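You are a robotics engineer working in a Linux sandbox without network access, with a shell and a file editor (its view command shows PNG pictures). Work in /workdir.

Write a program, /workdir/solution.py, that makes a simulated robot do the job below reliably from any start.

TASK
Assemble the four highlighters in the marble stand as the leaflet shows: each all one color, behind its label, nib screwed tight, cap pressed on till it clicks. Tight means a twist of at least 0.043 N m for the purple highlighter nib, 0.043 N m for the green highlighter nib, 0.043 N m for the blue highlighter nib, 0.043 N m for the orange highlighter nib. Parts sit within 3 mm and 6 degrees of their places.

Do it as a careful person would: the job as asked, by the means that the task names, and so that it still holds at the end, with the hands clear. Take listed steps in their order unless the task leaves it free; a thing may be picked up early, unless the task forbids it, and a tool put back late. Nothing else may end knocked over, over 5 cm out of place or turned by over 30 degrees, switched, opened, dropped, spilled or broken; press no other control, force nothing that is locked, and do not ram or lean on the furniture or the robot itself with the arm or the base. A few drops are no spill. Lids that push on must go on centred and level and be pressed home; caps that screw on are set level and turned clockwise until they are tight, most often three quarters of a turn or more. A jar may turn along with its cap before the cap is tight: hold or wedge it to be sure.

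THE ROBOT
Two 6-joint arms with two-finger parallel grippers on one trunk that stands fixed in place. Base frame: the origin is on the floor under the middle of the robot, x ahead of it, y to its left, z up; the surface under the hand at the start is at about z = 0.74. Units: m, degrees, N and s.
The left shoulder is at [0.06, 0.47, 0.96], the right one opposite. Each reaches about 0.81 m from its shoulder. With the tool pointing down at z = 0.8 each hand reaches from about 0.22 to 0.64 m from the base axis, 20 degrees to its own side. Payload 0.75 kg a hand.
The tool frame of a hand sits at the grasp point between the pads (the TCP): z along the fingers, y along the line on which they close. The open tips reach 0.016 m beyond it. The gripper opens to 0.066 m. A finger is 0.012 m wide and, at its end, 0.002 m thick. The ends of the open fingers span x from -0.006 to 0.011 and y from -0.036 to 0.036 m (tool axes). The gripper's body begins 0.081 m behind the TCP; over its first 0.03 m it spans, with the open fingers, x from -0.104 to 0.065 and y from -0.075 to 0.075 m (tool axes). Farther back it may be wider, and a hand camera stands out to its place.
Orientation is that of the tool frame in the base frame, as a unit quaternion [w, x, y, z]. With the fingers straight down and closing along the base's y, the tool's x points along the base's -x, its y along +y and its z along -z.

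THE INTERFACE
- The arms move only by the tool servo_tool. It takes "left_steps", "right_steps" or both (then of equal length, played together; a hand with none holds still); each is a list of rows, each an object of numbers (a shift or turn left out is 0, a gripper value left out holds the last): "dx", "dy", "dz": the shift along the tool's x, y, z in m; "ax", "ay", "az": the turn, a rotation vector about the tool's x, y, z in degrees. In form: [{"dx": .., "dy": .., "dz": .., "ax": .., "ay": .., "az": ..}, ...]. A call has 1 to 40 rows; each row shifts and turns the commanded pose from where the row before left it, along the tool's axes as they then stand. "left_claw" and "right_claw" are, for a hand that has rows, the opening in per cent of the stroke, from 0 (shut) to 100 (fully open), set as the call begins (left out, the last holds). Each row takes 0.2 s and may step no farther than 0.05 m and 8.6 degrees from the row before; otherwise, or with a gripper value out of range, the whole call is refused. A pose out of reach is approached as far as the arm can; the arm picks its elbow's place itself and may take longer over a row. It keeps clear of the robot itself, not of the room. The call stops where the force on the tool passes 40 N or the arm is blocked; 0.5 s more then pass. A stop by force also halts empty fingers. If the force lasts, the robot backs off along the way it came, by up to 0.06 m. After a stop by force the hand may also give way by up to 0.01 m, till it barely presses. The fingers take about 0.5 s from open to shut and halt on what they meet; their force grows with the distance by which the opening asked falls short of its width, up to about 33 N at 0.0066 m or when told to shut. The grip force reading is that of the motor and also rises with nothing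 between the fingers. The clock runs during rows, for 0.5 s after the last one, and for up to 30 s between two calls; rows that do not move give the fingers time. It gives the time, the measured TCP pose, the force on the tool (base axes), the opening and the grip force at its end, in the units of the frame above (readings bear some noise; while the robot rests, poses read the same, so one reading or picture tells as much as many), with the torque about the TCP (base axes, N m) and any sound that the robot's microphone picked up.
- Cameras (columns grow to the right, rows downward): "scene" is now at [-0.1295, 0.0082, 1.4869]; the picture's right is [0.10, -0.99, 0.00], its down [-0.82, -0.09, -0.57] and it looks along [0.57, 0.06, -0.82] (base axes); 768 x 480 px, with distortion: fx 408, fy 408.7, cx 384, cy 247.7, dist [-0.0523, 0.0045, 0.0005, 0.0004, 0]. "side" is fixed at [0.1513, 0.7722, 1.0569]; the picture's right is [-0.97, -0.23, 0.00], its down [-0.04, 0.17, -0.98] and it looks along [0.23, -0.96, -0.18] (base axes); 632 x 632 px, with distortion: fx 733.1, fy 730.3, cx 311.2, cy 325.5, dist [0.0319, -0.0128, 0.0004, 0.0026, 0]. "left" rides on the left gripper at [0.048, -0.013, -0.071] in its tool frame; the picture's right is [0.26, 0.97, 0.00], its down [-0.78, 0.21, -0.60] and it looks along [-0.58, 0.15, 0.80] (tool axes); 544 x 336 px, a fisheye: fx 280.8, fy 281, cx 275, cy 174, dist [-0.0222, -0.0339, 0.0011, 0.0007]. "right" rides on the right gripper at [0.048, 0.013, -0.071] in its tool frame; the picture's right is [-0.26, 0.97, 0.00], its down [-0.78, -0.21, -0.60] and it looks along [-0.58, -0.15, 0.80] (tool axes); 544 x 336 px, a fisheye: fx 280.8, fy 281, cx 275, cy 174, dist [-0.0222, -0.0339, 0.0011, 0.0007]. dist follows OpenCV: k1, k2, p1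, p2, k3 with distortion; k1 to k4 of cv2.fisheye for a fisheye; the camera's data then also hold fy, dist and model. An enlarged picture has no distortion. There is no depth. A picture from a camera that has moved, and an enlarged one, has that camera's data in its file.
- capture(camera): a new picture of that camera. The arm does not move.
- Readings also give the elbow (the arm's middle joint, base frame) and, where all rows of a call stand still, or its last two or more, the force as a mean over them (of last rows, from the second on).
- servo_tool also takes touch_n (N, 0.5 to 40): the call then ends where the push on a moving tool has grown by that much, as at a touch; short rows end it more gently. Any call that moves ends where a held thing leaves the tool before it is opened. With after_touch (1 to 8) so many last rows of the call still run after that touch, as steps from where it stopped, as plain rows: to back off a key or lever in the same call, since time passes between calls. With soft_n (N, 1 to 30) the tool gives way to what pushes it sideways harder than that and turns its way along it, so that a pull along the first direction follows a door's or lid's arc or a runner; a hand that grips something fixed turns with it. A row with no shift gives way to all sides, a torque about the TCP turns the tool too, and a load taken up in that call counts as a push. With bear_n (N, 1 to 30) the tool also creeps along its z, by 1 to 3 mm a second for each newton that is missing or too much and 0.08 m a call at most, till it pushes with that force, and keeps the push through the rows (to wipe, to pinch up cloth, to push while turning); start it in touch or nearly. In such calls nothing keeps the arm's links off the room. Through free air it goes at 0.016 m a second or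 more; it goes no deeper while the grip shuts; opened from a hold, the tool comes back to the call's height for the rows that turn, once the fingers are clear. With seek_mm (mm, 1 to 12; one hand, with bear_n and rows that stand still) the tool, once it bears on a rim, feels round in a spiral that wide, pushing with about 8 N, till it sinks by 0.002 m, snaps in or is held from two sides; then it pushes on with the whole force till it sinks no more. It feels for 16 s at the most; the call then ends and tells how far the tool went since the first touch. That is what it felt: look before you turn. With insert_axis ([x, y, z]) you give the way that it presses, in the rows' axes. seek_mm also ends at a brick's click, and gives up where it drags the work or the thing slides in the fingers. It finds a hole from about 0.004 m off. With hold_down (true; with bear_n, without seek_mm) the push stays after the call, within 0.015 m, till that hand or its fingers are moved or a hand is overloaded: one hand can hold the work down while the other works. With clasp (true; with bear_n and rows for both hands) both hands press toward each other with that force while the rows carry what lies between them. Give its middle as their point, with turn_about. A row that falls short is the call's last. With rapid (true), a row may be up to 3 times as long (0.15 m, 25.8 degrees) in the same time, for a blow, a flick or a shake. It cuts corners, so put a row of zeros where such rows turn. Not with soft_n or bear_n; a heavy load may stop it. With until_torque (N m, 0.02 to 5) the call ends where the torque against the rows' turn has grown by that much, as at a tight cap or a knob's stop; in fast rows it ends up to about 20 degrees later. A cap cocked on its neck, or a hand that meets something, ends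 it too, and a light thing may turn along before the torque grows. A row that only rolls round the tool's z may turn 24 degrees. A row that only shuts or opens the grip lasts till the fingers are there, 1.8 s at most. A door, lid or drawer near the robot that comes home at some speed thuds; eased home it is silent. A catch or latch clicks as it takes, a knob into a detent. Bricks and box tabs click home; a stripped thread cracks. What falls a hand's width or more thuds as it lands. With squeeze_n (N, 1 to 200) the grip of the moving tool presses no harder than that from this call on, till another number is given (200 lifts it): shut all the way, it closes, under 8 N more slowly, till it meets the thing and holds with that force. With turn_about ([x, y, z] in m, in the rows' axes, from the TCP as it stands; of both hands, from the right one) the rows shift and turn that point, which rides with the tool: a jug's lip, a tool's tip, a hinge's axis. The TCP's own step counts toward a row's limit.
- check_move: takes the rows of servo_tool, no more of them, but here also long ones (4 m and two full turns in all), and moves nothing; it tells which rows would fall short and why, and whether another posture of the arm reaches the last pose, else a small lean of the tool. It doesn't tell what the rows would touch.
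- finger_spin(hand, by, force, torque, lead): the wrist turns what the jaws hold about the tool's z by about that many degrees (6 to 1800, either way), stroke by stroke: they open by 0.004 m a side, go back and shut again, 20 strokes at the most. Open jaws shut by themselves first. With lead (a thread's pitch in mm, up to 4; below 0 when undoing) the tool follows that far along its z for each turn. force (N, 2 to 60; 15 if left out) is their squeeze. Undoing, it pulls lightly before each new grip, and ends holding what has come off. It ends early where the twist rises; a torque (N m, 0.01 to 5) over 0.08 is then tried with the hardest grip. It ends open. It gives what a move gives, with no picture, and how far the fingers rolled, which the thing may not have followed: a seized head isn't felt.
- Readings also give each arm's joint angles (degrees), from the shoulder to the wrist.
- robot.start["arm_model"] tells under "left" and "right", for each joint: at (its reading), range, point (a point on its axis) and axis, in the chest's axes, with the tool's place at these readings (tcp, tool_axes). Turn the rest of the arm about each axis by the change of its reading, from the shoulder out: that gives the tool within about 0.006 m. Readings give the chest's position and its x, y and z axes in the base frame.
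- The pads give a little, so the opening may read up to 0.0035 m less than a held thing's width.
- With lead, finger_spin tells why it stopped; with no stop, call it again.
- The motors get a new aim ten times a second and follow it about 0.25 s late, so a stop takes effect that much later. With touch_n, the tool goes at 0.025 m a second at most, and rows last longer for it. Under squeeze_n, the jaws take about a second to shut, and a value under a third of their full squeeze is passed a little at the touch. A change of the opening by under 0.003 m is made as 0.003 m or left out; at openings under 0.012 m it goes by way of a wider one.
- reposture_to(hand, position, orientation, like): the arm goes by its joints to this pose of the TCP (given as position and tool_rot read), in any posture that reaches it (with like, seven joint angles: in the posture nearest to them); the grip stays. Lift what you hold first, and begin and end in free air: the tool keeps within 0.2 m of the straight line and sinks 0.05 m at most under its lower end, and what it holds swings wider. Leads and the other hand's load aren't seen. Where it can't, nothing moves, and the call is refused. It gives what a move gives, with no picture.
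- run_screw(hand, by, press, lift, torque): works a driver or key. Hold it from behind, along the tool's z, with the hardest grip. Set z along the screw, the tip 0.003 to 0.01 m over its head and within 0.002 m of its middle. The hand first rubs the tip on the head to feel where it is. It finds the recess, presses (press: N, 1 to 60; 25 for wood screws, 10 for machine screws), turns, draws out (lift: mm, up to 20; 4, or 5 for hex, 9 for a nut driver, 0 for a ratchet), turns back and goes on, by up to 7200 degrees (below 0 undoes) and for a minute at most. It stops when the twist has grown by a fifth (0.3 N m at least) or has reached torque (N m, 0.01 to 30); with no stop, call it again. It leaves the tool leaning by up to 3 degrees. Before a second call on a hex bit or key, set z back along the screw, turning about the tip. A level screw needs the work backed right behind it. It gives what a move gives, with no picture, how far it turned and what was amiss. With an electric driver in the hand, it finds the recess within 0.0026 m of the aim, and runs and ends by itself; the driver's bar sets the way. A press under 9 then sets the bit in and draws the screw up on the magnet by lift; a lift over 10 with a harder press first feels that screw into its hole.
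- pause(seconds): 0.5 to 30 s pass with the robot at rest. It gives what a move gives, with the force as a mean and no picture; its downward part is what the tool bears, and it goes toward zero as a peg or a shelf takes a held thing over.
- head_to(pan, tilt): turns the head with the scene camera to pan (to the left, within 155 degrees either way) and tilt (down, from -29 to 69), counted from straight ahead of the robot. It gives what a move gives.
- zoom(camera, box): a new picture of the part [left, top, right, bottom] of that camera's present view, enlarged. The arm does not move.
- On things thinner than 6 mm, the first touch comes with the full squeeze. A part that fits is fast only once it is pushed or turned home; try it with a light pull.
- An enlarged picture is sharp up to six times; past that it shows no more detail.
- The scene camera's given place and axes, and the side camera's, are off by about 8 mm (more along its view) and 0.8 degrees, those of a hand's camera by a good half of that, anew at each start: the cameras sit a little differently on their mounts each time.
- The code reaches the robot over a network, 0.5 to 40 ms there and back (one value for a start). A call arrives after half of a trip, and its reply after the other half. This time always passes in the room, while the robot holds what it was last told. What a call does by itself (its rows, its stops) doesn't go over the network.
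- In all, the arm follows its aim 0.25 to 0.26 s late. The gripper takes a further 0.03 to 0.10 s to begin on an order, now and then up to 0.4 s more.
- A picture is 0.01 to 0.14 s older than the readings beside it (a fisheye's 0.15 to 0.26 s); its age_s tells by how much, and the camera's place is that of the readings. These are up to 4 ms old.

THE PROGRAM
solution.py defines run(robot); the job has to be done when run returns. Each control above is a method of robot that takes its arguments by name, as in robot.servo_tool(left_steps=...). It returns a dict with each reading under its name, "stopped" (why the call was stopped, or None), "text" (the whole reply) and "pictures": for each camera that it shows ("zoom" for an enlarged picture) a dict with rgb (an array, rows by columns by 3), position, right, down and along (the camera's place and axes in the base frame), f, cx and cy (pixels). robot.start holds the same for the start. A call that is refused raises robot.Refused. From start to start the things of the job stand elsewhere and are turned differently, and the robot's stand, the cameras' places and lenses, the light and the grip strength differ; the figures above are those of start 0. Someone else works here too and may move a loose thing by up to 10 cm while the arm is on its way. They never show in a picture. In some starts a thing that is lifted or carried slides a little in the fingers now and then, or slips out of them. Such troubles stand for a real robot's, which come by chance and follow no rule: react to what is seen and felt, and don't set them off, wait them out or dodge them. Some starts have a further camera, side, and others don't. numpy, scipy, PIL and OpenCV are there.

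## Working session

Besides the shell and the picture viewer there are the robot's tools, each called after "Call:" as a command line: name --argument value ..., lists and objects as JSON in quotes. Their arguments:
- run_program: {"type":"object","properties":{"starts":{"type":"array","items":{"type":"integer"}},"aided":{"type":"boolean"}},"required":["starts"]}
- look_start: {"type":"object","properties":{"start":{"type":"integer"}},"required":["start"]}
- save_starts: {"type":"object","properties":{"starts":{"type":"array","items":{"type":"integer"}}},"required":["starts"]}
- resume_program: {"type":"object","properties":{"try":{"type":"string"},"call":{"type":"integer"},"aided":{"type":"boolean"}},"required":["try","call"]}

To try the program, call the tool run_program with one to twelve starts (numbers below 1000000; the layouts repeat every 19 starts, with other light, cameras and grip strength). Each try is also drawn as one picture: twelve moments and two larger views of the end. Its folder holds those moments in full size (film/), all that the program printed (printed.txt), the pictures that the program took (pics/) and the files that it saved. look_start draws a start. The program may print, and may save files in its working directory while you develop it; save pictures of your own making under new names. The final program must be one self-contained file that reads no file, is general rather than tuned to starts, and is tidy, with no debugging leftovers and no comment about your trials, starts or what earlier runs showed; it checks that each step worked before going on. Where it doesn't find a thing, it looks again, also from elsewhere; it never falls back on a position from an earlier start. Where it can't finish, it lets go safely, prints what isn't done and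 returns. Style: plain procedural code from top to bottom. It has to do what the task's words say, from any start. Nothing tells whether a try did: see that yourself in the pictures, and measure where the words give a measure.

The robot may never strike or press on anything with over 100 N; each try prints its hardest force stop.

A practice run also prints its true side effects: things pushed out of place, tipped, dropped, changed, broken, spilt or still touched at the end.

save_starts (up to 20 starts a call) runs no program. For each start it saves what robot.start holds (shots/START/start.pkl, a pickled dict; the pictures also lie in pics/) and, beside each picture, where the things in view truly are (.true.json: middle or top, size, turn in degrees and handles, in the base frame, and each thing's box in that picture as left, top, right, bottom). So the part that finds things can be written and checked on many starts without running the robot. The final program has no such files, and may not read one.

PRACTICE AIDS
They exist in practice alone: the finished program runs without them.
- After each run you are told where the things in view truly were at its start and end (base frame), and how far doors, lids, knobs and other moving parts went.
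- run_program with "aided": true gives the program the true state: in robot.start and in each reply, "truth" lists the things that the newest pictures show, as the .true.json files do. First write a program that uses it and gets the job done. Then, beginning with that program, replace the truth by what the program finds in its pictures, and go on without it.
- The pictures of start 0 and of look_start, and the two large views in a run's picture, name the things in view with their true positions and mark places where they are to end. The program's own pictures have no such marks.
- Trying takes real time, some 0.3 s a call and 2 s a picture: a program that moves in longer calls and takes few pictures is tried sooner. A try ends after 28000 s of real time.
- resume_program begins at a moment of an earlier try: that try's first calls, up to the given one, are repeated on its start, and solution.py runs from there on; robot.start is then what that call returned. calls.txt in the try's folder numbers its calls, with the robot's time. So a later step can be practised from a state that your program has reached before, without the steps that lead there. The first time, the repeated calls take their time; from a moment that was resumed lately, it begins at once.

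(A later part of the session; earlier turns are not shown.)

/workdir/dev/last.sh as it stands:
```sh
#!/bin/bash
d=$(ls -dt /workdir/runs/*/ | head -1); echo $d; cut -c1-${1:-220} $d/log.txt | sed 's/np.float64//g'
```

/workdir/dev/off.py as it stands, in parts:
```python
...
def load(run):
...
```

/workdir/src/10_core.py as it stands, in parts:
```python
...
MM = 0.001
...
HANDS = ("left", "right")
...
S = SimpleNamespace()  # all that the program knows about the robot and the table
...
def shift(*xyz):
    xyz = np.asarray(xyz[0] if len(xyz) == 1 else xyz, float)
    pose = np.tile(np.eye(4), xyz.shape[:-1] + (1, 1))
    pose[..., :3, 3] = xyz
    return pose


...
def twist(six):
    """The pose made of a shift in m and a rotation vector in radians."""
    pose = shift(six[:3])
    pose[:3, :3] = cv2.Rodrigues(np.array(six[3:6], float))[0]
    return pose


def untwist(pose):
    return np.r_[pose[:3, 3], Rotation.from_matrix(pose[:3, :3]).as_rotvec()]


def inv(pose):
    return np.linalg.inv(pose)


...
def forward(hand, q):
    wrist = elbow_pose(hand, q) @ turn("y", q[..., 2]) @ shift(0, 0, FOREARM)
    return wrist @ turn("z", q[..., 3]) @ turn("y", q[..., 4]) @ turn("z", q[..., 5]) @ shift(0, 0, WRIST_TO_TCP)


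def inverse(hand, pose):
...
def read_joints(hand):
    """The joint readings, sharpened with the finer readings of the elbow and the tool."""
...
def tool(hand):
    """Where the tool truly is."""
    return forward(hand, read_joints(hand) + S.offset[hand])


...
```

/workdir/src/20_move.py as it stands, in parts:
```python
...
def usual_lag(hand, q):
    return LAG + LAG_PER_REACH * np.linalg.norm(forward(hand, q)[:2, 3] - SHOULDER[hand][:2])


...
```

Call:
run_program --starts '[20,24,26,25]'

```text
start 20: the program ran to its end; ended at 394 s after 278 calls; force stops 0; side effects: hl barrel blue is still touched; hl nib blue is still touched; picture: runs/027_start20/film.png
truly, at the start (base frame, m): marble desk stand middle [0.437, 0.107, 0.758], turned -111.0 degrees; purple highlighter barrel middle [0.331, 0.223, 0.783], turned -101.0 degrees; purple ink cartridge middle [0.311, 0.061, 0.782], turned -99.0 degrees; green highlighter barrel middle [0.407, 0.321, 0.783], turned 90.0 degrees; green ink cartridge middle [0.298, -0.022, 0.782], turned -99.0 degrees; blue highlighter barrel middle [0.583, 0.34, 0.783], turned -178.0 degrees; blue ink cartridge middle [0.318, 0.102, 0.782], turned -99.0 degrees; orange highlighter barrel middle [0.302, 0.305, 0.783], turned 62.0 degrees; orange ink cartridge middle [0.305, 0.019, 0.782], turned -99.0 degrees; purple highlighter nib middle [0.374, -0.071, 0.761], turned -100.0 degrees; purple barrel cap middle [0.473, -0.145, 0.764], turned -97.0 degrees; green highlighter nib middle [0.468, -0.046, 0.749], turned 126.0 degrees; green barrel cap middle [0.328, -0.19, 0.764], turned -75.0 degrees; blue highlighter nib middle [0.464, -0.095, 0.761], turned -103.0 degrees; blue barrel cap middle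 [0.3, -0.139, 0.764], turned -114.0 degrees; orange highlighter nib middle [0.328, -0.075, 0.761], turned -73.0 degrees
truly, at the end (base frame, m): marble desk stand middle [0.437, 0.107, 0.758], turned -111.0 degrees; purple highlighter barrel middle [0.477, 0.176, 0.791], turned -111.0 degrees; purple ink cartridge middle [0.476, 0.175, 0.811], turned -58.0 degrees; green highlighter barrel middle [0.458, 0.127, 0.791], turned 159.0 degrees; green ink cartridge middle [0.459, 0.127, 0.811], turned -46.0 degrees; blue highlighter barrel middle [0.477, -0.09, 0.783], turned 73.0 degrees; blue ink cartridge middle [0.477, -0.09, 0.803], turned 166.0 degrees; orange highlighter barrel middle [0.422, 0.03, 0.791], turned 160.0 degrees; orange ink cartridge middle [0.422, 0.03, 0.811], turned -84.0 degrees; purple highlighter nib middle [0.374, -0.071, 0.761], turned -100.0 degrees; purple barrel cap middle [0.473, -0.145, 0.764], turned -97.0 degrees; green highlighter nib middle [0.468, -0.046, 0.749], turned 126.0 degrees; green barrel cap middle [0.328, -0.19, 0.764], turned -75.0 degrees; blue highlighter nib middle [0.477, -0.089, 0.845], turned -115.0 degrees; blue barrel cap middle [0.3, -0.139, 0.764], turned -114.0 degrees; orange highlighter nib middle [0.328, -0.075, 0.761], turned -73.0 degrees
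Trying again: the blue nib did not go on to the neck
ERROR, see log

start 24: the program ran to its end; ended at 455 s after 290 calls; force stops 0; side effects: hl nib green is still touched; hl nib green does not stay where it was left; picture: runs/027_start24/film.png
truly, at the start (base frame, m): marble desk stand middle [0.505, 0.023, 0.758], turned -80.0 degrees; purple highlighter barrel middle [0.365, 0.011, 0.783], turned -127.0 degrees; purple ink cartridge middle [0.345, 0.153, 0.782], turned -99.0 degrees; green highlighter barrel middle [0.28, 0.019, 0.783], turned -79.0 degrees; green ink cartridge middle [0.332, 0.07, 0.782], turned -99.0 degrees; blue highlighter barrel middle [0.428, 0.359, 0.783], turned -31.0 degrees; blue ink cartridge middle [0.351, 0.195, 0.782], turned -99.0 degrees; orange highlighter barrel middle [0.471, 0.315, 0.783], turned 98.0 degrees; orange ink cartridge middle [0.338, 0.112, 0.782], turned -99.0 degrees; purple highlighter nib middle [0.422, -0.14, 0.749], turned -79.0 degrees; purple barrel cap middle [0.489, -0.235, 0.764], turned -80.0 degrees; green highlighter nib middle [0.549, -0.129, 0.761], turned -100.0 degrees; green barrel cap middle [0.36, -0.178, 0.751], turned 116.0 degrees; blue highlighter nib middle [0.49, -0.185, 0.749], turned -158.0 degrees; blue barrel cap middle [0.423, -0.231, 0.764], turned -89.0 degrees; orange highlighter nib middle [0.305, -0.114, 0.761], turned -117.0 degrees
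truly, at the end (base frame, m): marble desk stand middle [0.506, 0.033, 0.758], turned -76.0 degrees; purple highlighter barrel middle [0.502, 0.112, 0.791], turned -166.0 degrees; purple ink cartridge middle [0.502, 0.112, 0.811], turned -43.0 degrees; green highlighter barrel middle [0.564, -0.108, 0.785], turned -178.0 degrees; green ink cartridge middle [0.563, -0.128, 0.786], turned -176.0 degrees; blue highlighter barrel middle [0.526, 0.011, 0.791], turned -167.0 degrees; blue ink cartridge middle [0.525, 0.011, 0.811], turned 158.0 degrees; orange highlighter barrel middle [0.538, -0.04, 0.791], turned -166.0 degrees; orange ink cartridge middle [0.537, -0.04, 0.811], turned -100.0 degrees; purple highlighter nib middle [0.422, -0.14, 0.749], turned -79.0 degrees; purple barrel cap middle [0.489, -0.235, 0.764], turned -80.0 degrees; green highlighter nib middle [0.562, -0.169, 0.79], turned -68.0 degrees; green barrel cap middle [0.36, -0.178, 0.751], turned 116.0 degrees; blue highlighter nib middle [0.49, -0.185, 0.749], turned -158.0 degrees; blue barrel cap middle [0.423, -0.231, 0.764], turned -89.0 degrees; orange highlighter nib middle [0.305, -0.114, 0.761], turned -117.0 degrees
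Trying again: the blue cartridge is not where it was
Trying again: the green nib did not go on to the neck
ERROR, see log

start 26: the program ran to its end; ended at 704 s after 436 calls; force stops 0; side effects: hl nib purple is still touched; picture: runs/027_start26/film.png
truly, at the start (base frame, m): marble desk stand middle [0.493, 0.135, 0.758], turned 78.0 degrees; purple highlighter barrel middle [0.459, 0.365, 0.783], turned -84.0 degrees; purple ink cartridge middle [0.37, 0.119, 0.782], turned -83.0 degrees; green highlighter barrel middle [0.39, 0.287, 0.783], turned -65.0 degrees; green ink cartridge middle [0.381, 0.035, 0.782], turned -83.0 degrees; blue highlighter barrel middle [0.392, 0.221, 0.783], turned -166.0 degrees; blue ink cartridge middle [0.365, 0.16, 0.782], turned -83.0 degrees; orange highlighter barrel middle [0.295, 0.224, 0.783], turned 69.0 degrees; orange ink cartridge middle [0.375, 0.077, 0.782], turned -83.0 degrees; purple highlighter nib middle [0.448, -0.024, 0.761], turned -61.0 degrees; purple barrel cap middle [0.581, -0.173, 0.764], turned -88.0 degrees; green highlighter nib middle [0.408, -0.07, 0.749], turned -80.0 degrees; green barrel cap middle [0.339, -0.135, 0.751], turned -4.0 degrees; blue highlighter nib middle [0.517, -0.021, 0.749], turned -177.0 degrees; blue barrel cap middle [0.509, -0.179, 0.751], turned 10.0 degrees; orange highlighter nib middle [0.416, -0.119, 0.761], turned -81.0 degrees
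truly, at the end (base frame, m): marble desk stand middle [0.493, 0.135, 0.758], turned 78.0 degrees; purple highlighter barrel middle [0.459, -0.017, 0.783], turned -166.0 degrees; purple ink cartridge middle [0.459, -0.016, 0.803], turned -54.0 degrees; green highlighter barrel middle [0.408, -0.007, 0.751], turned -3.0 degrees; green ink cartridge middle [0.407, -0.034, 0.75], turned 177.0 degrees; blue highlighter barrel middle [0.484, 0.163, 0.791], turned 78.0 degrees; blue ink cartridge middle [0.484, 0.163, 0.811], turned -59.0 degrees; orange highlighter barrel middle [0.265, -0.031, 0.751], turned -36.0 degrees; orange ink cartridge middle [0.28, -0.009, 0.75], turned 145.0 degrees; purple highlighter nib middle [0.461, -0.014, 0.845], turned -54.0 degrees; purple barrel cap middle [0.581, -0.173, 0.764], turned -88.0 degrees; green highlighter nib middle [0.405, -0.068, 0.751], turned -4.0 degrees; green barrel cap middle [0.339, -0.135, 0.751], turned -4.0 degrees; blue highlighter nib middle [0.517, -0.021, 0.749], turned -177.0 degrees; blue barrel cap middle [0.509, -0.179, 0.751], turned 10.0 degrees; orange highlighter nib middle [0.3, 0.019, 0.751], turned -36.0 degrees
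Trying again: the purple nib did not go on to the neck
Trying again: the orange nib did not go on to the neck
Trying again: the green nib did not go on to the neck
Trying again: the blue nib is not where it was

start 25: the program ran to its end; ended at 603 s after 413 calls; force stops 0; side effects: hl nib blue is still touched; hl nib blue does not stay where it was left; picture: runs/027_start25/film.png
truly, at the start (base frame, m): marble desk stand middle [0.549, 0.154, 0.758], turned 105.0 degrees; purple highlighter barrel middle [0.375, 0.272, 0.783], turned 101.0 degrees; purple ink cartridge middle [0.401, 0.163, 0.782], turned -91.0 degrees; green highlighter barrel middle [0.373, 0.337, 0.783], turned 97.0 degrees; green ink cartridge middle [0.399, 0.079, 0.782], turned -91.0 degrees; blue highlighter barrel middle [0.597, 0.346, 0.783], turned 166.0 degrees; blue ink cartridge middle [0.402, 0.205, 0.782], turned -91.0 degrees; orange highlighter barrel middle [0.338, 0.203, 0.783], turned -109.0 degrees; orange ink cartridge middle [0.4, 0.121, 0.782], turned -91.0 degrees; purple highlighter nib middle [0.416, -0.038, 0.761], turned -124.0 degrees; purple barrel cap middle [0.617, -0.132, 0.764], turned -118.0 degrees; green highlighter nib middle [0.595, -0.039, 0.761], turned -113.0 degrees; green barrel cap middle [0.52, -0.014, 0.764], turned -115.0 degrees; blue highlighter nib middle [0.595, 0.008, 0.761], turned -72.0 degrees; blue barrel cap middle [0.435, -0.173, 0.764], turned -104.0 degrees; orange highlighter nib middle [0.364, -0.001, 0.749], turned -63.0 degrees
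truly, at the end (base frame, m): marble desk stand middle [0.549, 0.154, 0.758], turned 105.0 degrees; purple highlighter barrel middle [0.361, -0.048, 0.751], turned 98.0 degrees; purple ink cartridge middle [0.341, -0.051, 0.75], turned -82.0 degrees; green highlighter barrel middle [0.354, -0.115, 0.783], turned 99.0 degrees; green ink cartridge middle [0.354, -0.115, 0.803], turned -98.0 degrees; blue highlighter barrel middle [0.529, 0.176, 0.791], turned 105.0 degrees; blue ink cartridge middle [0.529, 0.175, 0.811], turned -67.0 degrees; orange highlighter barrel middle [0.516, 0.226, 0.791], turned 15.0 degrees; orange ink cartridge middle [0.515, 0.225, 0.811], turned -69.0 degrees; purple highlighter nib middle [0.3, -0.056, 0.751], turned -82.0 degrees; purple barrel cap middle [0.617, -0.132, 0.764], turned -118.0 degrees; green highlighter nib middle [0.354, -0.115, 0.845], turned -39.0 degrees; green barrel cap middle [0.52, -0.014, 0.764], turned -116.0 degrees; blue highlighter nib middle [0.594, 0.007, 0.785], turned -71.0 degrees; blue barrel cap middle [0.435, -0.173, 0.764], turned -104.0 degrees; orange highlighter nib middle [0.364, -0.001, 0.749], turned -63.0 degrees
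Trying again: the purple nib did not go on to the neck
Trying again: the green nib did not go on to the neck
Trying again: the blue nib does not sit in the fingers as it should
ERROR, see log
```

```bash
cd /workdir; for r in 20 24 26; do grep -v found runs/027_start$r/log.txt | sed 's/np.float64//g' | cut -c1-200 | awk '/LEG the [a-z]* nib/{f=1} f{print} /TROUBLE.*nib/{exit}'; done; grep -h "home the\|socket\|TEXT" runs/027_start2*/log.txt | cut -c1-150 | grep -v "the [a-z]* barrel" | awk '{$1="";$2="";print}' | tr '\n' ';' | cut -c1-2500
```

```text
[256 346s] LEG the blue nib {'hand': 'right', 'tilt': (30.0), 'take': (352.5), 'put': (180.0), 'final': True, 'merit': (0.9299829453961536)} [0.4416 0.0793 0.825 ] True
[259 356s] check nib blue 1.0 [-1.4  0.2 -0.6] 0.3
[262 358s]   take miss [0.8 0.7 5. ]
[263 359s]   gripped 0.0174 28.8 [ 3.  -0.6  4.2]
[266 365s] held nib 0.96 [-3.  -0.5  5.2] [ 0.5  0.6 -0.3] width 0.0174
[266 365s] barrel blue 0.9 [-0.3 -0.5 81.8]
[272 370s]   feel [ 0.4 -0.8 13.1] [-8.1, -10.9, 4.4]
[273 371s]   feel [-0.9 -1.8 13.7] [5.5, 8.4, 12.1]
[275 388s] TROUBLE the blue nib did not go on to the neck
[270 410s] LEG the green nib {'hand': 'right', 'tilt': (37.5), 'take': (90.0), 'put': (142.5), 'final': True, 'merit': (1.0840436788045507)} [0.5135 0.05   0.8271] True
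[273 420s] check nib green 0.87 [ 0.8 -0.5 -0. ] 0.1
[275 422s]   take miss [-0.8  0.7  3.9]
[276 423s]   gripped 0.0171 22.1 [ 3.1 -1.6  2.9]
[279 428s] held nib 0.8 [-1.1  0.   5.9] [-0.6 -0.7  0.5] width 0.0171
[279 428s] barrel green 0.92 [-0.  -1.3 82.1]
[283 431s]   feel [-0.6  0.2 16.8] [3.3, 2.9, 3.4]
[284 432s]   feel [-0.8  0.1 17. ] [-0.1, -2.6, 8.0]
[285 433s]   feel [-1.   0.  17.1] [-9.9, -11.7, 7.7]
[287 450s] TROUBLE the green nib did not go on to the neck
[248 330s] LEG the purple nib {'hand': 'left', 'tilt': (22.5), 'take': (285.0), 'put': (210.0), 'final': True, 'merit': (1.1528115451869623)} [0.458  0.0666 0.8233] True
[250 333s] check nib purple 0.94 [-1.8  2.8 -0.5] 0.7
[252 336s]   take miss [-0.1 -0.1 -1. ]
[253 337s]   gripped 0.0173 23.6 [-1.3  0.2 -1. ]
[256 341s] held nib 0.78 [ 0.3 -0.2 11.8] [ 0.1  0.7 -0. ] width 0.0171
[256 341s] barrel purple 0.65 [ 0.3  0.2 82.2]
[262 345s]   feel [-0.3  0.5  7.2] [2.0, -2.0, 3.1]
[263 346s]   feel [-0.5  0.8  9.8] [2.1, -3.0, 3.3]
[264 347s]   feel [ 0.4 -0.  12.2] [0.1, -2.7, 4.0]
[265 347s]   feel [-0.1 -0.8 15.6] [-0.7, 0.2, 1.8]
[266 348s]   feel [-0.8  0.1 16.5] [-1.5, 2.0, 5.3]
[267 349s]   feel [-1.3  0.7 16.6] [2.0, -0.9, 8.3]
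[268 350s]   feel [-1.5  1.8 16.7] [5.3, -3.5, 12.1]
[270 367s] TROUBLE the purple nib did not go on to the neck
  socket orange 0.31;  TEXT servo_tool stopped in row 3 (left hand): it sank and bears again, or is held from two sides; the commanded pose is now the measured one;  socket green 0.34;  TEXT servo_tool stopped in row 3 (left hand): it sank and bears again, or is held from two sides; the commanded pose is now the measured on;  socket purple 0.57;  socket blue 0.5;  TEXT servo_tool stopped in row 3 (left hand): it sank and bears again, or is held from two sides; the commanded pose is now the measured on;  home the orange cartridge 1.0 0.1 [-0.1 0.1];  home the purple cartridge 1.0 0.1 [0. 0.];  home the blue cartridge 1.0 0.1 [-0.1 -0.1];  home the green cartridge 1.0 0.0 [-0. 0.1];  socket orange 0.34;  TEXT servo_tool stopped in row 3 (right hand): it sank and bears again, or is held from two sides; the commanded pose is now the measured on;  socket blue 0.4;  socket green 0.29;  socket purple 0.4;  home the orange cartridge 1.0 0.2 [-0.1 0. ];  TEXT servo_tool stopped in row 3 (left hand): it sank and bears again, or is held from two sides; the commanded pose is now the measured on;  home the purple cartridge 1.0 0.1 [-0. 0.1];  home the green cartridge 1.0 0.0 [-0. 0.1];  home the blue cartridge 1.0 0.0 [-0.1 0.1];  socket orange 0.45;  socket green 0.36;  socket purple 0.35;  socket blue 0.3;  home the blue cartridge 1.0 0.0 [-0. 0.1];  home the purple cartridge 1.0 0.0 [-0.1 0.1];  home the orange cartridge 1.0 -0.1 [ 0.2 -0. ];  home the green cartridge 1.0 -0.1 [0.1 0. ];  socket purple 0.23;  socket orange 0.29;  socket blue 0.33;  socket green 0.41;  home the green cartridge 1.0 -0.0 [-0. -0.2];  home the orange cartridge 1.0 -0.0 [-0. 0.];  home the blue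 cartridge 1.0 0.0 [-0.2 0.1];  home the purple cartridge 1.0 -0.0 [0. 0.1];  TEXT servo_tool stopped in row 3 (right hand): it sank and bears again, or is held from two sides; the commanded pose is now the measured o;
```

```bash
cd /workdir; cat > dev/k4.py <<'E'
exec(open('/workdir/dev/off.py').read())
load(sys.argv[1]); h=sys.argv[2]; a,b=map(int,sys.argv[3:5]); last=None
for n,name,k,r,cmd,_ in TR['calls']:
    if a<=n<=b:
        S.reading=r; q=read_joints(h); c=inverse(h,cmd[h])
        print(n,name[:6],len(k.get(h+'_steps',[])),'tool',(tool(h)[:3,3]/MM).round(1),'q',q.round(1),'dq',(q-(q if last is None else last)).round(1),'lag',(c-q).round(2),'F',r[h+'_contact_force']); last=q
print(usual_lag(h,q).round(2).tolist())
E
python3 dev/k4.py 027_start20 right 257 266; python3 dev/k4.py 027_start24 right 271 279; grep -h "take miss\|put miss" runs/027*/log.txt | awk '{$1="";$2="";$3="";$4="";print}' | tr -d '\n'
```

```text
257 servo_ 0 tool [ 298.4 -441.4 1020.6] q [  7.2 -22.2 119.3  -0.9  82.9  -0. ] dq [0. 0. 0. 0. 0. 0.] lag [-0.04 -0.66 -0.37  0.13 -0.11  0.02] F [1.2, 0.4, -0.1]
258 servo_ 22 tool [458.7 -94.  810.1] q [ 52.6  41.1  81.4 -36.7  48.6  84.4] dq [ 45.4  63.3 -37.9 -35.8 -34.3  84.4] lag [-0.   -0.4  -0.55 -0.18  0.1  -0.12] F [0.4, 0.7, 2.5]
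260 servo_ 4 tool [458.3 -92.5 766.8] q [ 53.   46.8  80.  -39.3  46.5  90.3] dq [ 0.4  5.7 -1.4 -2.6 -2.1  5.8] lag [ 0.08 -0.72 -0.5  -0.67 -0.12  0.42] F [-5.9, -7.6, 1.6]
261 servo_ 1 tool [458.6 -93.  760.8] q [ 52.9  47.5  79.9 -39.8  46.   90.7] dq [-0.   0.7 -0.1 -0.5 -0.5  0.5] lag [-0.3  -0.48 -0.83 -0.3  -0.08 -0.01] F [-3.9, -3.5, 3.4]
262 servo_ 1 tool [459.3 -93.8 757.6] q [ 52.8  47.9  79.8 -39.9  45.8  90.7] dq [-0.1  0.4 -0.1 -0.1 -0.2 -0. ] lag [-0.26 -0.61 -0.84 -0.32 -0.14  0.22] F [-6.1, -5.5, 3.4]
263 servo_ 1 tool [459.6 -93.6 757.5] q [ 52.7  47.9  79.8 -39.8  45.7  90.5] dq [-0.1  0.  -0.   0.1 -0.1 -0.2] lag [-0.21 -0.62 -0.82 -0.42 -0.03  0.39] F [-7.2, -5.2, 5.0]
264 servo_ 3 tool [457.4 -96.1 782.8] q [ 52.6  44.6  80.3 -37.1  48.3  87.4] dq [-0.1 -3.3  0.5  2.7  2.6 -3.1] lag [-0.07 -3.07 -0.29 -0.19  0.51 -0.27] F [6.6, 7.6, -5.8]
265 servo_ 21 tool [438.2  75.2 881.7] q [ 52.8  51.7  46.1  10.3  54.7 -20.7] dq [   0.2    7.1  -34.2   47.4    6.4 -108.1] lag [ 0.11 -0.48 -0.46 -0.15 -0.21  0.04] F [0.9, 0.8, 2.1]
[[-0.13, -2.62, -0.62, -0.1, -0.25, -0.1], [0.13, -0.33, 0.0, 0.25, 0.05, 0.1]]
271 servo_ 0 tool [ 299.9 -441.1 1020. ] q [  7.2 -21.6 119.5  -0.2  81.5   0.4] dq [0. 0. 0. 0. 0. 0.] lag [-0.06 -1.16 -0.1   0.13 -0.14  0.43] F [0.9, 0.4, -0.3]
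272 servo_ 22 tool [ 545.5 -135.1  811.2] q [ 24.   48.9  69.6  43.7  52.4 -87.4] dq [ 16.8  70.5 -49.9  43.9 -29.1 -87.8] lag [ 0.11 -0.64  0.06  0.25 -0.47 -0.09] F [1.9, 0.1, 3.0]
274 servo_ 4 tool [ 546.3 -135.6  766. ] q [ 23.9  54.4  68.2  45.8  50.1 -90.7] dq [-0.1  5.5 -1.4  2.1 -2.3 -3.3] lag [-0.14 -1.28  0.29  0.77 -1.11 -1.13] F [-10.0, -4.6, 3.5]
275 servo_ 1 tool [ 548.4 -136.1  759.6] q [ 23.9  55.2  67.8  45.5  49.3 -91.6] dq [ 0.1  0.8 -0.4 -0.3 -0.8 -0.8] lag [ 0.12 -0.79 -0.39  0.16 -0.59 -0.38] F [-11.3, -6.5, 6.5]
276 servo_ 1 tool [ 549.2 -136.1  759.5] q [ 23.9  55.3  67.6  45.5  49.3 -91.7] dq [-0.   0.1 -0.2  0.  -0.  -0.1] lag [ 0.15 -0.89 -0.23  0.15 -0.57 -0.24] F [-11.7, -5.2, 5.6]
277 servo_ 3 tool [ 544.7 -137.   783.2] q [ 24.   52.2  68.5  43.6  51.7 -88.8] dq [ 0.1 -3.1  0.9 -2.   2.4  2.9] lag [ 0.04 -3.35 -0.31 -0.1   0.12  0.29] F [8.1, 3.7, -5.3]
278 servo_ 16 tool [508.8  46.1 881.1] q [ 46.2  52.4  48.3  14.6  44.1 -21.7] dq [ 22.2   0.2 -20.2 -28.9  -7.6  67.1] lag [ 0.08 -0.83 -0.12 -0.3  -0.43  0.12] F [-2.4, -2.3, 1.5]
[[-0.13, -2.69, -0.62, -0.1, -0.25, -0.1], [0.13, -0.33, 0.0, 0.25, 0.05, 0.1]]
    [-0.4 -0.2 -0.3]    [-0.1 0.1 -0.3]    [ 0. 0.3 -0. ]    [-0.1 0.1 0.3]    [ 0.4 -0.4 -0.9]    [-0.3 0.7 -1. ]    [-0.1 0.9 -0.8]    [ 0.4 0.6 -0.3]    [0.8 0.7 5. ]    [-0.6 0.3 -0.9]    [-0.8 1.9 -2.2]    [-0.4 -0.7 -0.9]    [0.9 0.5 6.6]    [1. 0.2 5.8]    [ 1.1 -0.2 15.9]    [-0.8 -0.3 8.6]    [-0.5 -0.7 4.6]    [-0.1 0.9 -1.1]    [-0.4 0.4 0.4]    [-0.8 0.7 3.9]    [0.6 0.1 0.2]    [-0.4 0.6 -1. ]    [-1. 0.2 -1. ]    [-0.2 -0.1 -0.6]    [-0.3 0.4 -0.9]    [-0.6 -0.1 -1.1]    [ 0.5 -0.5 0.4]    [-0.5 -0.2 -0.1]    [ 0.1 -0.1 1. ]    [ 0.9 -0.1 0.8]    [-0.4 -0.6 0. ]    [0.3 0.1 0.3]    [ -1.5 -1.3 -11.2]    [-0.7 -0.3 -0.4]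    [-0.5 0.1 -0.8]    [-0.1 -0.1 -0.1]    [-0.6 -0.2 -1. ]    [ 0.2 -0.3 -1. ]    [-0.1 0.2 -0.1]    [-0.1 0.5 -1.1]    [-1. -0.4 -0.9]    [-0.1 -0.1 -1. ]    [-0.2 0.1 -1. ]    [-1.5 -0.7 -0.8]    [-0.2 1. 0.7]    [-0.6 -0.3 0.8]
```

```bash
cd /workdir; grep -n "take miss\|LEG\|TEXT" runs/027_start24/log.txt | sed 's/np.float64//g' | cut -c1-150 | sed -n 5,24p; n=$(grep "take miss.*15.9" runs/027_start24/log.txt | sed 's/\[\([0-9]*\) .*/\1/'); python3 dev/k4.py 027_start24 left $((n-8)) $((n+12))
```

```text
36:[98 183s] TEXT servo_tool stopped in row 3 (right hand): it sank and bears again, or is held from two sides; the commanded pose is now the measured
40:[102 186s] LEG the blue barrel {'hand': 'left', 'tilt': (45.0), 'take': (0.0), 'put': (0.0), 'final': True, 'merit': (1.1422859170540405)} [ 0.5228
42:[109 200s]   take miss [0.9 0.5 6.6]
49:[122 216s] LEG the green barrel {'hand': 'left', 'tilt': (30.0), 'take': (0.0), 'put': (0.0), 'final': True, 'merit': (1.2707210788676482)} [0.5141
51:[127 225s]   take miss [1.  0.2 5.8]
58:[139 239s] LEG the purple barrel {'hand': 'left', 'tilt': (22.5), 'take': (270.0), 'put': (0.0), 'final': True, 'merit': (1.3399573090540464)} [0.5
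60:[145 247s]   take miss [ 1.1 -0.2 15.9]
67:[159 262s] LEG the orange cartridge {'hand': 'right', 'tilt': (22.5), 'take': (67.5), 'put': (127.5), 'final': True, 'merit': (1.189935662279686)} 
69:[166 275s]   take miss [-0.8 -0.3  8.6]
79:[184 293s] LEG the purple cartridge {'hand': 'left', 'tilt': (15.0), 'take': (262.5), 'put': (37.5), 'final': True, 'merit': (1.3290230515222756)} 
81:[190 306s]   take miss [-0.5 -0.7  4.6]
88:[201 319s] TEXT servo_tool stopped in row 3 (left hand): it sank and bears again, or is held from two sides; the commanded pose is now the measured
93:[207 324s] LEG the blue cartridge {'hand': 'left', 'tilt': (30.0), 'take': (37.5), 'put': (22.5), 'final': True, 'merit': (1.2495458662342667)} [ 0
107:[225 354s] LEG the green cartridge {'hand': 'left', 'tilt': (22.5), 'take': (0.0), 'put': (15.0), 'final': True, 'merit': (1.32735238493219)} [0.5
109:[232 368s]   take miss [-0.1  0.9 -1.1]
119:[249 385s] LEG the blue cartridge {'hand': 'left', 'tilt': (30.0), 'take': (37.5), 'put': (22.5), 'final': True, 'merit': (1.2438487520329262)} [ 
121:[255 394s]   take miss [-0.4  0.4  0.4]
131:[270 410s] LEG the green nib {'hand': 'right', 'tilt': (37.5), 'take': (90.0), 'put': (142.5), 'final': True, 'merit': (1.0840436788045507)} [0.51
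133:[275 422s]   take miss [-0.8  0.7  3.9]
137 servo_ 1 tool [510.7  54.8 810.9] q [-38.1  51.5  60.4 -19.7  51.5  57.6] dq [0. 0. 0. 0. 0. 0.] lag [ 0.11 -1.23  0.14 -0.   -0.42 -0.12] F [-7.3, 4.8, 1.7]
138 servo_ 7 tool [507.6  56.8 851.7] q [-38.1  47.9  58.8 -18.   57.2  54.7] dq [-0.  -3.5 -1.6  1.7  5.7 -2.9] lag [ 0.15 -3.22 -1.74  0.4   0.85 -0.45] F [-1.3, 2.3, -4.4]
140 servo_ 15 tool [359.3   9.3 856. ] q [-61.3  33.3  84.3  15.8  42.1 -30.4] dq [-23.2 -14.7  25.5  33.8 -15.1 -85.1] lag [-0.1  -0.92  0.33  1.18 -0.27 -0.61] F [1.1, -3.0, 3.2]
142 servo_ 4 tool [358.5  10.2 815.4] q [-61.2  37.   86.5  16.9  36.2 -29.6] dq [ 0.1  3.7  2.1  1.1 -5.9  0.8] lag [ 0.21 -0.84  0.18  1.17 -0.39 -0.55] F [0.8, -1.8, 4.2]
143 servo_ 1 tool [358.9  12.1 806.6] q [-61.1  37.9  86.5  17.1  35.8 -29.6] dq [ 0.1  1.   0.   0.2 -0.4 -0. ] lag [ 0.35 -0.8  -0.78  0.99 -0.39 -0.57] F [-4.3, 7.8, 1.2]
144 servo_ 1 tool [360.6  12.8 800.9] q [-60.9  38.6  86.5  17.2  35.2 -29.7] dq [ 0.2  0.7 -0.   0.1 -0.6 -0.1] lag [ 0.24 -0.78 -0.97  0.89 -0.22 -0.52] F [-5.7, 8.6, 2.7]
145 servo_ 1 tool [360.2  11.  796.1] q [-61.   39.3  86.3  17.2  34.5 -29.8] dq [-0.1  0.7 -0.2 -0.  -0.7 -0.1] lag [-0.09 -0.84 -0.88  0.92 -0.04 -0.45] F [-4.6, 9.0, 3.0]
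146 servo_ 1 tool [360.4  10.  796.2] q [-61.   39.4  86.   17.1  34.6 -29.7] dq [-0.   0.1 -0.2 -0.1  0.1  0.1] lag [-0.07 -0.94 -0.65  1.   -0.1  -0.54] F [-5.8, 10.9, 1.1]
147 servo_ 3 tool [357.1  10.7 820. ] q [-61.   36.9  85.2  15.   38.8 -27.8] dq [-0.1 -2.5 -0.9 -2.1  4.2  1.9] lag [-0.   -3.41 -0.68  0.67  0.31 -0.15] F [-0.8, 1.7, -6.3]
148 servo_ 20 tool [504.3 104.6 867.4] q [-35.2  40.2  69.4 -15.9  55.8  57.4] dq [ 25.9   3.3 -15.8 -30.9  17.   85.1] lag [ 0.08 -0.91 -0.14 -0.01 -0.09  0.15] F [3.1, -1.9, 3.0]
150 servo_ 2 tool [503.5 105.2 846.9] q [-35.2  42.   70.2 -16.   54.   58.2] dq [-0.1  1.8  0.8 -0.2 -1.8  0.8] lag [-0.15 -1.27  0.61 -0.09 -0.9   0.23] F [3.0, -0.9, 3.8]
151 servo_ 1 tool [503.2 104.7 838. ] q [-35.4  42.9  70.2 -15.9  53.3  58.4] dq [-0.1  0.9  0.   0.1 -0.7  0.2] lag [-0.03 -0.99 -0.74  0.19 -0.58  0.07] F [-8.7, 6.7, 1.2]
152 servo_ 1 tool [505.6 103.7 833.8] q [-35.4  43.4  70.2 -16.   52.3  58.6] dq [ 0.   0.5  0.  -0.1 -1.1  0.2] lag [ 0.19 -0.71 -0.81 -0.07  0.13 -0.01] F [-2.4, 0.7, 2.5]
153 servo_ 1 tool [504.1 104.1 832.8] q [-35.4  43.4  70.4 -16.2  52.4  58.8] dq [ 0.   0.   0.2 -0.2  0.1  0.2] lag [ 0.2  -2.44  0.04  0.03 -0.42 -0.03] F [7.3, -6.6, -0.8]
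154 servo_ 1 tool [504.4 104.6 831.3] q [-35.3  43.4  70.7 -16.5  52.   59.1] dq [ 0.1  0.   0.3 -0.2 -0.4  0.3] lag [ 0.16 -2.47 -0.18  0.11 -0.24 -0.17] F [2.7, -4.5, -1.8]
155 servo_ 1 tool [504.2 104.6 824.1] q [-35.3  44.1  70.9 -16.6  51.3  59.3] dq [-0.   0.7  0.2 -0.2 -0.7  0.1] lag [-0.15 -0.5  -0.13  0.06 -0.01  0.02] F [-1.6, 1.9, 4.7]
156 servo_ 1 tool [504.3 104.4 815.8] q [-35.3  45.   70.9 -16.7  50.5  59.5] dq [-0.1  0.9  0.  -0.1 -0.7  0.2] lag [-0.15 -0.69  0.02  0.14 -0.06  0.04] F [5.3, -2.0, 4.6]
157 servo_ 1 tool [502.3 103.9 812.8] q [-35.5  45.2  71.  -16.7  50.5  59.6] dq [-0.1  0.2  0.1 -0.  -0.   0.1] lag [ 0.   -0.92 -0.13  0.16 -0.01 -0.05] F [2.6, -1.4, 3.7]
[[-0.13, -2.34, -0.62, -0.1, -0.25, -0.1], [0.13, -0.33, 0.0, 0.25, 0.05, 0.1]]
```

```bash
cd /workdir; sed -n 30,32p runs/027_start24/calls.txt | cut -c1-400; cat > dev/k5.py <<'E'
exec(open('/workdir/dev/off.py').read())
for run in sys.argv[1:]:
  load(run)
  for h in HANDS:
    out=[]
    for dig in (3,1):
      C=None; E=[]; last=None
      for n,name,k,r,cmd,_ in TR['calls']:
        S.reading=r; q=read_joints(h)
        if name=='reposture_to' and k['hand']==h:
            w,x,y,z=k['orientation']; C=shift(k['position']); C[:3,:3]=Rotation.from_quat([x,y,z,w]).as_matrix()
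        for row in k.get(h+'_steps',[]):
            C=C@twist(np.r_[[row.get(a,0) for a in ('dx','dy','dz')],np.radians(np.round([row.get(a,0) for a in ('ax','ay','az')],dig))])
        if C is not None and len(k.get(h+'_steps',[]))>3 and 'bear_n' not in k: E.append(inverse(h,C)-q)
      E=np.array(E); out.append(E[:,[0,2,3,4,5]].std(0).round(2))
    print(run,h,len(E),*out)
E
python3 dev/k5.py 027_start2{0,4,5,6} 025_start20
```

```text
30 56.2 s zoom
31 59.6 s servo_tool
32 59.6 s zoom
027_start20 left 48 [0.14 0.41 0.24 0.26 0.32] [0.26 0.53 0.53 0.46 0.48]
027_start20 right 19 [0.22 0.4  0.48 0.28 0.48] [0.53 0.76 0.81 0.55 1.17]
027_start24 left 50 [0.16 0.55 0.39 0.34 0.3 ] [0.37 1.02 0.68 0.79 0.7 ]
027_start24 right 31 [0.44 0.53 0.34 0.34 0.38] [0.47 0.88 0.55 0.72 0.77]
027_start25 left 80 [0.2  0.7  0.49 0.46 0.35] [0.29 0.94 0.58 0.86 0.69]
027_start25 right 31 [0.16 0.38 0.42 0.33 0.45] [0.25 0.69 0.88 0.64 0.93]
027_start26 left 91 [ 0.28  0.67 52.95  0.82 53.16] [ 0.31  0.94 36.66  0.9  37.14]
027_start26 right 35 [0.16 0.43 0.26 0.32 0.29] [0.23 0.76 0.46 0.68 0.45]
025_start20 left 174 [0.14 0.4  0.2  0.23 0.3 ] [0.68 3.07 1.55 2.92 2.03]
025_start20 right 75 [0.21 0.42 0.21 0.32 0.22] [0.78 1.19 0.63 0.59 0.92]
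```

```bash
cd /workdir; cat > dev/k6.py <<'E'
exec(open('/workdir/dev/off.py').read())
load(sys.argv[1]); h=sys.argv[2]; last=None
for n,name,k,r,cmd,_ in TR['calls']:
    S.reading=r; q=read_joints(h)
    if name=='reposture_to' and k['hand']==h: print(n,'reposture')
    if len(k.get(h+'_steps',[]))>6 and n<int(sys.argv[3]):
        c=inverse(h,cmd[h]); mid=usual_lag(h,q).mean(0); mid[1]=-.5
        e=untwist(inv(forward(h,q+mid))@cmd[h])
        print(n,len(k[h+'_steps']),'q',q.round(0),'lag',(c-q).round(1),'rot(tool)',np.degrees(e[3:]).round(1),'F',r[h+'_contact_force'],'M',r[h+'_moment'])
E
python3 dev/k6.py 027_start24 left 200
```

```text
1 reposture
3 13 q [ -7. -22. 119.   0.  82.   1.] lag [ 0.2 -1.2  0.3 -0.1 -0.5  0.2] rot(tool) [ 0.2 -0.5  0. ] F [7.2, -1.5, 3.0] M [0.03, 0.19, 0.03]
8 17 q [-42.  43.  44.  -0.  92.  -1.] lag [-0.2 -0.7 -0.  -0.  -0.3 -0.1] rot(tool) [ 0.1 -0.1  0.1] F [-13.2, 11.7, -4.4] M [-0.1, -0.17, 0.02]
10 13 q [-40.  32.  71.  -0.  57.  50.] lag [ 0.2 -2.7  0.  -0.3 -0.4  0.5] rot(tool) [-1.5 -1.6  0.1] F [11.8, -10.0, 1.3] M [0.11, 0.19, -0.01]
12 11 q [-16.  40.  69. -42.  70.  75.] lag [ 0.1 -0.3 -0.2 -0.4  0.  -0. ] rot(tool) [ 0.4 -0.3 -0.5] F [-1.8, 1.2, 2.8] M [0.09, 0.01, 0.02]
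14 13 q [-32.  43.  45. -16.  78.  92.] lag [-0.1 -0.5 -0.9  0.2  0.3  0.3] rot(tool) [-0.1  0.   0.6] F [-14.8, 10.0, -3.7] M [-0.13, -0.15, 0.08]
16 22 q [-60.  33.  79.  34.  59. -48.] lag [-0.1 -0.7  0.3  0.6 -0.5 -0.3] rot(tool) [-0.2 -0.3  0.3] F [3.0, -3.9, 2.7] M [0.07, 0.07, 0.09]
18 11 q [-37.  16.  97. -16.  44. -10.] lag [ 0.3 -2.3  0.  -0.3 -0.1  0.1] rot(tool) [ 0.7 -1.4 -0.2] F [9.3, -7.5, 0.6] M [0.2, 0.18, -0.06]
20 16 q [ -62.   16.  114.   65.   32. -105.] lag [-0.1 -2.2  0.3  0.6 -0.4 -0.7] rot(tool) [ 1.1 -0.9 -0.7] F [4.6, -8.4, -1.9] M [0.12, -0.02, 0.22]
22 11 q [ -69.   27.   91.   48.   51. -130.] lag [-0.1 -0.1 -1.1  0.   0.4 -0.2] rot(tool) [-0.1 -0.3 -0.4] F [-2.9, 9.4, 1.7] M [-0.16, -0.03, -0.17]
24 10 q [ -64.   44.   55.   36.   77. -135.] lag [ 0.2 -0.2 -1.   0.1  0.3 -0.1] rot(tool) [-0.1 -0.2 -0.4] F [-7.4, 15.1, -1.5] M [-0.13, -0.15, -0.15]
26 40 q [-22.  22. 102. -64.  39. 144.] lag [ 0.3 -2.4  0.2 -0.9 -0.2  0.9] rot(tool) [-1.8 -0.2  0.7] F [9.6, -3.4, -2.3] M [-0.01, 0.1, -0.17]
28 28 q [ -7. -22. 119.   0.  82.   1.] lag [ 0.1 -1.4  0.2  0.1  0.3 -0.2] rot(tool) [-0.  -0.1 -0.3] F [7.3, -0.1, 1.8] M [-0.06, -0.08, 0.0]
52 14 q [-25.   2.  94.   4.  84.  59.] lag [-0.2  0.2 -1.2  0.   0.2  0.1] rot(tool) [ 0.1 -0.   0.3] F [-7.5, 3.8, -3.2] M [0.09, 0.16, 0.01]
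54 8 q [-43.  20.  69.   4.  90.  41.] lag [-0.3 -0.2 -1.1 -0.1  0.3 -0.5] rot(tool) [ 0.1 -0.2 -0.3] F [-8.2, 8.6, -4.6] M [-0.17, -0.21, -0.06]
56 14 q [ -8. -21. 120.   4.  81.   4.] lag [ 0.  -1.4  0.  -0.1  0.  -0.3] rot(tool) [ 0.1 -0.5 -0.4] F [7.1, -1.3, 3.3] M [0.12, 0.16, 0.0]
62 21 q [ -25.   27.   92.   11.   65. -122.] lag [-0.1 -0.2  0.1  0.1 -0.2 -0.1] rot(tool) [-0.5 -0.2  0.1] F [-2.8, 0.9, 2.0] M [0.02, -0.11, 0.04]
71 37 q [-64.  48.  60.   2.  65.  16.] lag [-0.2 -0.5  0.2 -0.1 -0.3 -0.2] rot(tool) [ 0.2  0.3 -0. ] F [1.8, -3.6, 3.8] M [0.28, 0.05, 0.02]
80 22 q [ -9. -21. 120.   4.  81.   3.] lag [ 0.3 -1.4  0.1 -0.   0.   0.1] rot(tool) [ 0.1 -0.3 -0.3] F [6.9, -2.2, 2.1] M [-0.08, -0.23, -0.04]
104 20 q [ -41.   22.  115.   55.   61. -128.] lag [ 0.1 -1.   0.2  0.7 -0.   0. ] rot(tool) [ 0.2 -0.5  0.2] F [-0.1, -0.4, 2.6] M [0.01, 0.02, 0.06]
112 34 q [-38.  49.  62. -41.  43.  72.] lag [ 0.2 -0.9 -0.2 -0.1 -0.3  0.3] rot(tool) [-0.5 -0.4  0.2] F [3.4, -1.7, 2.5] M [0.12, 0.12, -0.14]
121 7 q [-39.  51.  59. -36.  44.  67.] lag [-0.  -3.7 -0.8  0.1  0.  -0.3] rot(tool) [-2.  -2.5  1.2] F [0.5, 0.5, -4.6] M [-0.14, -0.16, 0.11]
123 23 q [-77.  35.  84.  36.  62. -98.] lag [-0.1 -0.4 -0.2  1.   0.1 -0.4] rot(tool) [-0.2 -0.8  0.2] F [0.7, -2.8, 2.5] M [0.22, 0.02, 0.15]
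130 28 q [-37.  46.  62. -22.  53.  58.] lag [ 0.3 -1.2  0.4 -0.4 -0.3  0.3] rot(tool) [-0.2 -0.4 -0.2] F [-0.5, -0.3, 2.3] M [0.05, -0.05, -0.04]
138 7 q [-38.  48.  59. -18.  57.  55.] lag [ 0.1 -3.2 -1.7  0.4  0.8 -0.4] rot(tool) [-2.3 -2.1  0.7] F [-1.3, 2.3, -4.4] M [-0.17, -0.15, 0.06]
140 15 q [-61.  33.  84.  16.  42. -30.] lag [-0.1 -0.9  0.3  1.2 -0.3 -0.6] rot(tool) [-0.6 -0.3  0.3] F [1.1, -3.0, 3.2] M [0.21, 0.13, 0.04]
148 20 q [-35.  40.  69. -16.  56.  57.] lag [ 0.1 -0.9 -0.1 -0.  -0.1  0.2] rot(tool) [-0.2 -0.2  0.1] F [3.1, -1.9, 3.0] M [0.18, 0.15, -0.05]
158 7 q [-35.  42.  69. -15.  57.  57.] lag [ 0.  -3.4 -1.1  0.3  0.4 -0. ] rot(tool) [-2.4 -2.   0.8] F [-0.5, 0.7, -4.7] M [-0.11, -0.16, 0.07]
160 17 q [ -8. -21. 120.   4.  81.   3.] lag [ 0.2 -1.4 -0.5  0.1  0.4  0.1] rot(tool) [-0.1 -0.6 -0.1] F [6.9, -1.4, 1.8] M [-0.07, -0.18, -0.01]
186 20 q [-44.  19. 108. -14.  45.  69.] lag [ 0.1 -0.6 -0.   0.2 -0.2  0.2] rot(tool) [0.1 0.2 0.2] F [2.4, -1.1, 3.7] M [0.14, 0.15, -0.02]
193 16 q [-41.  38.  64.   2.  63.   7.] lag [ 0.1 -0.6 -0.9  0.3  0.4 -0.2] rot(tool) [-0.3 -0.1 -0.2] F [2.8, -2.3, 3.8] M [0.13, 0.24, -0.01]
202 reposture
```

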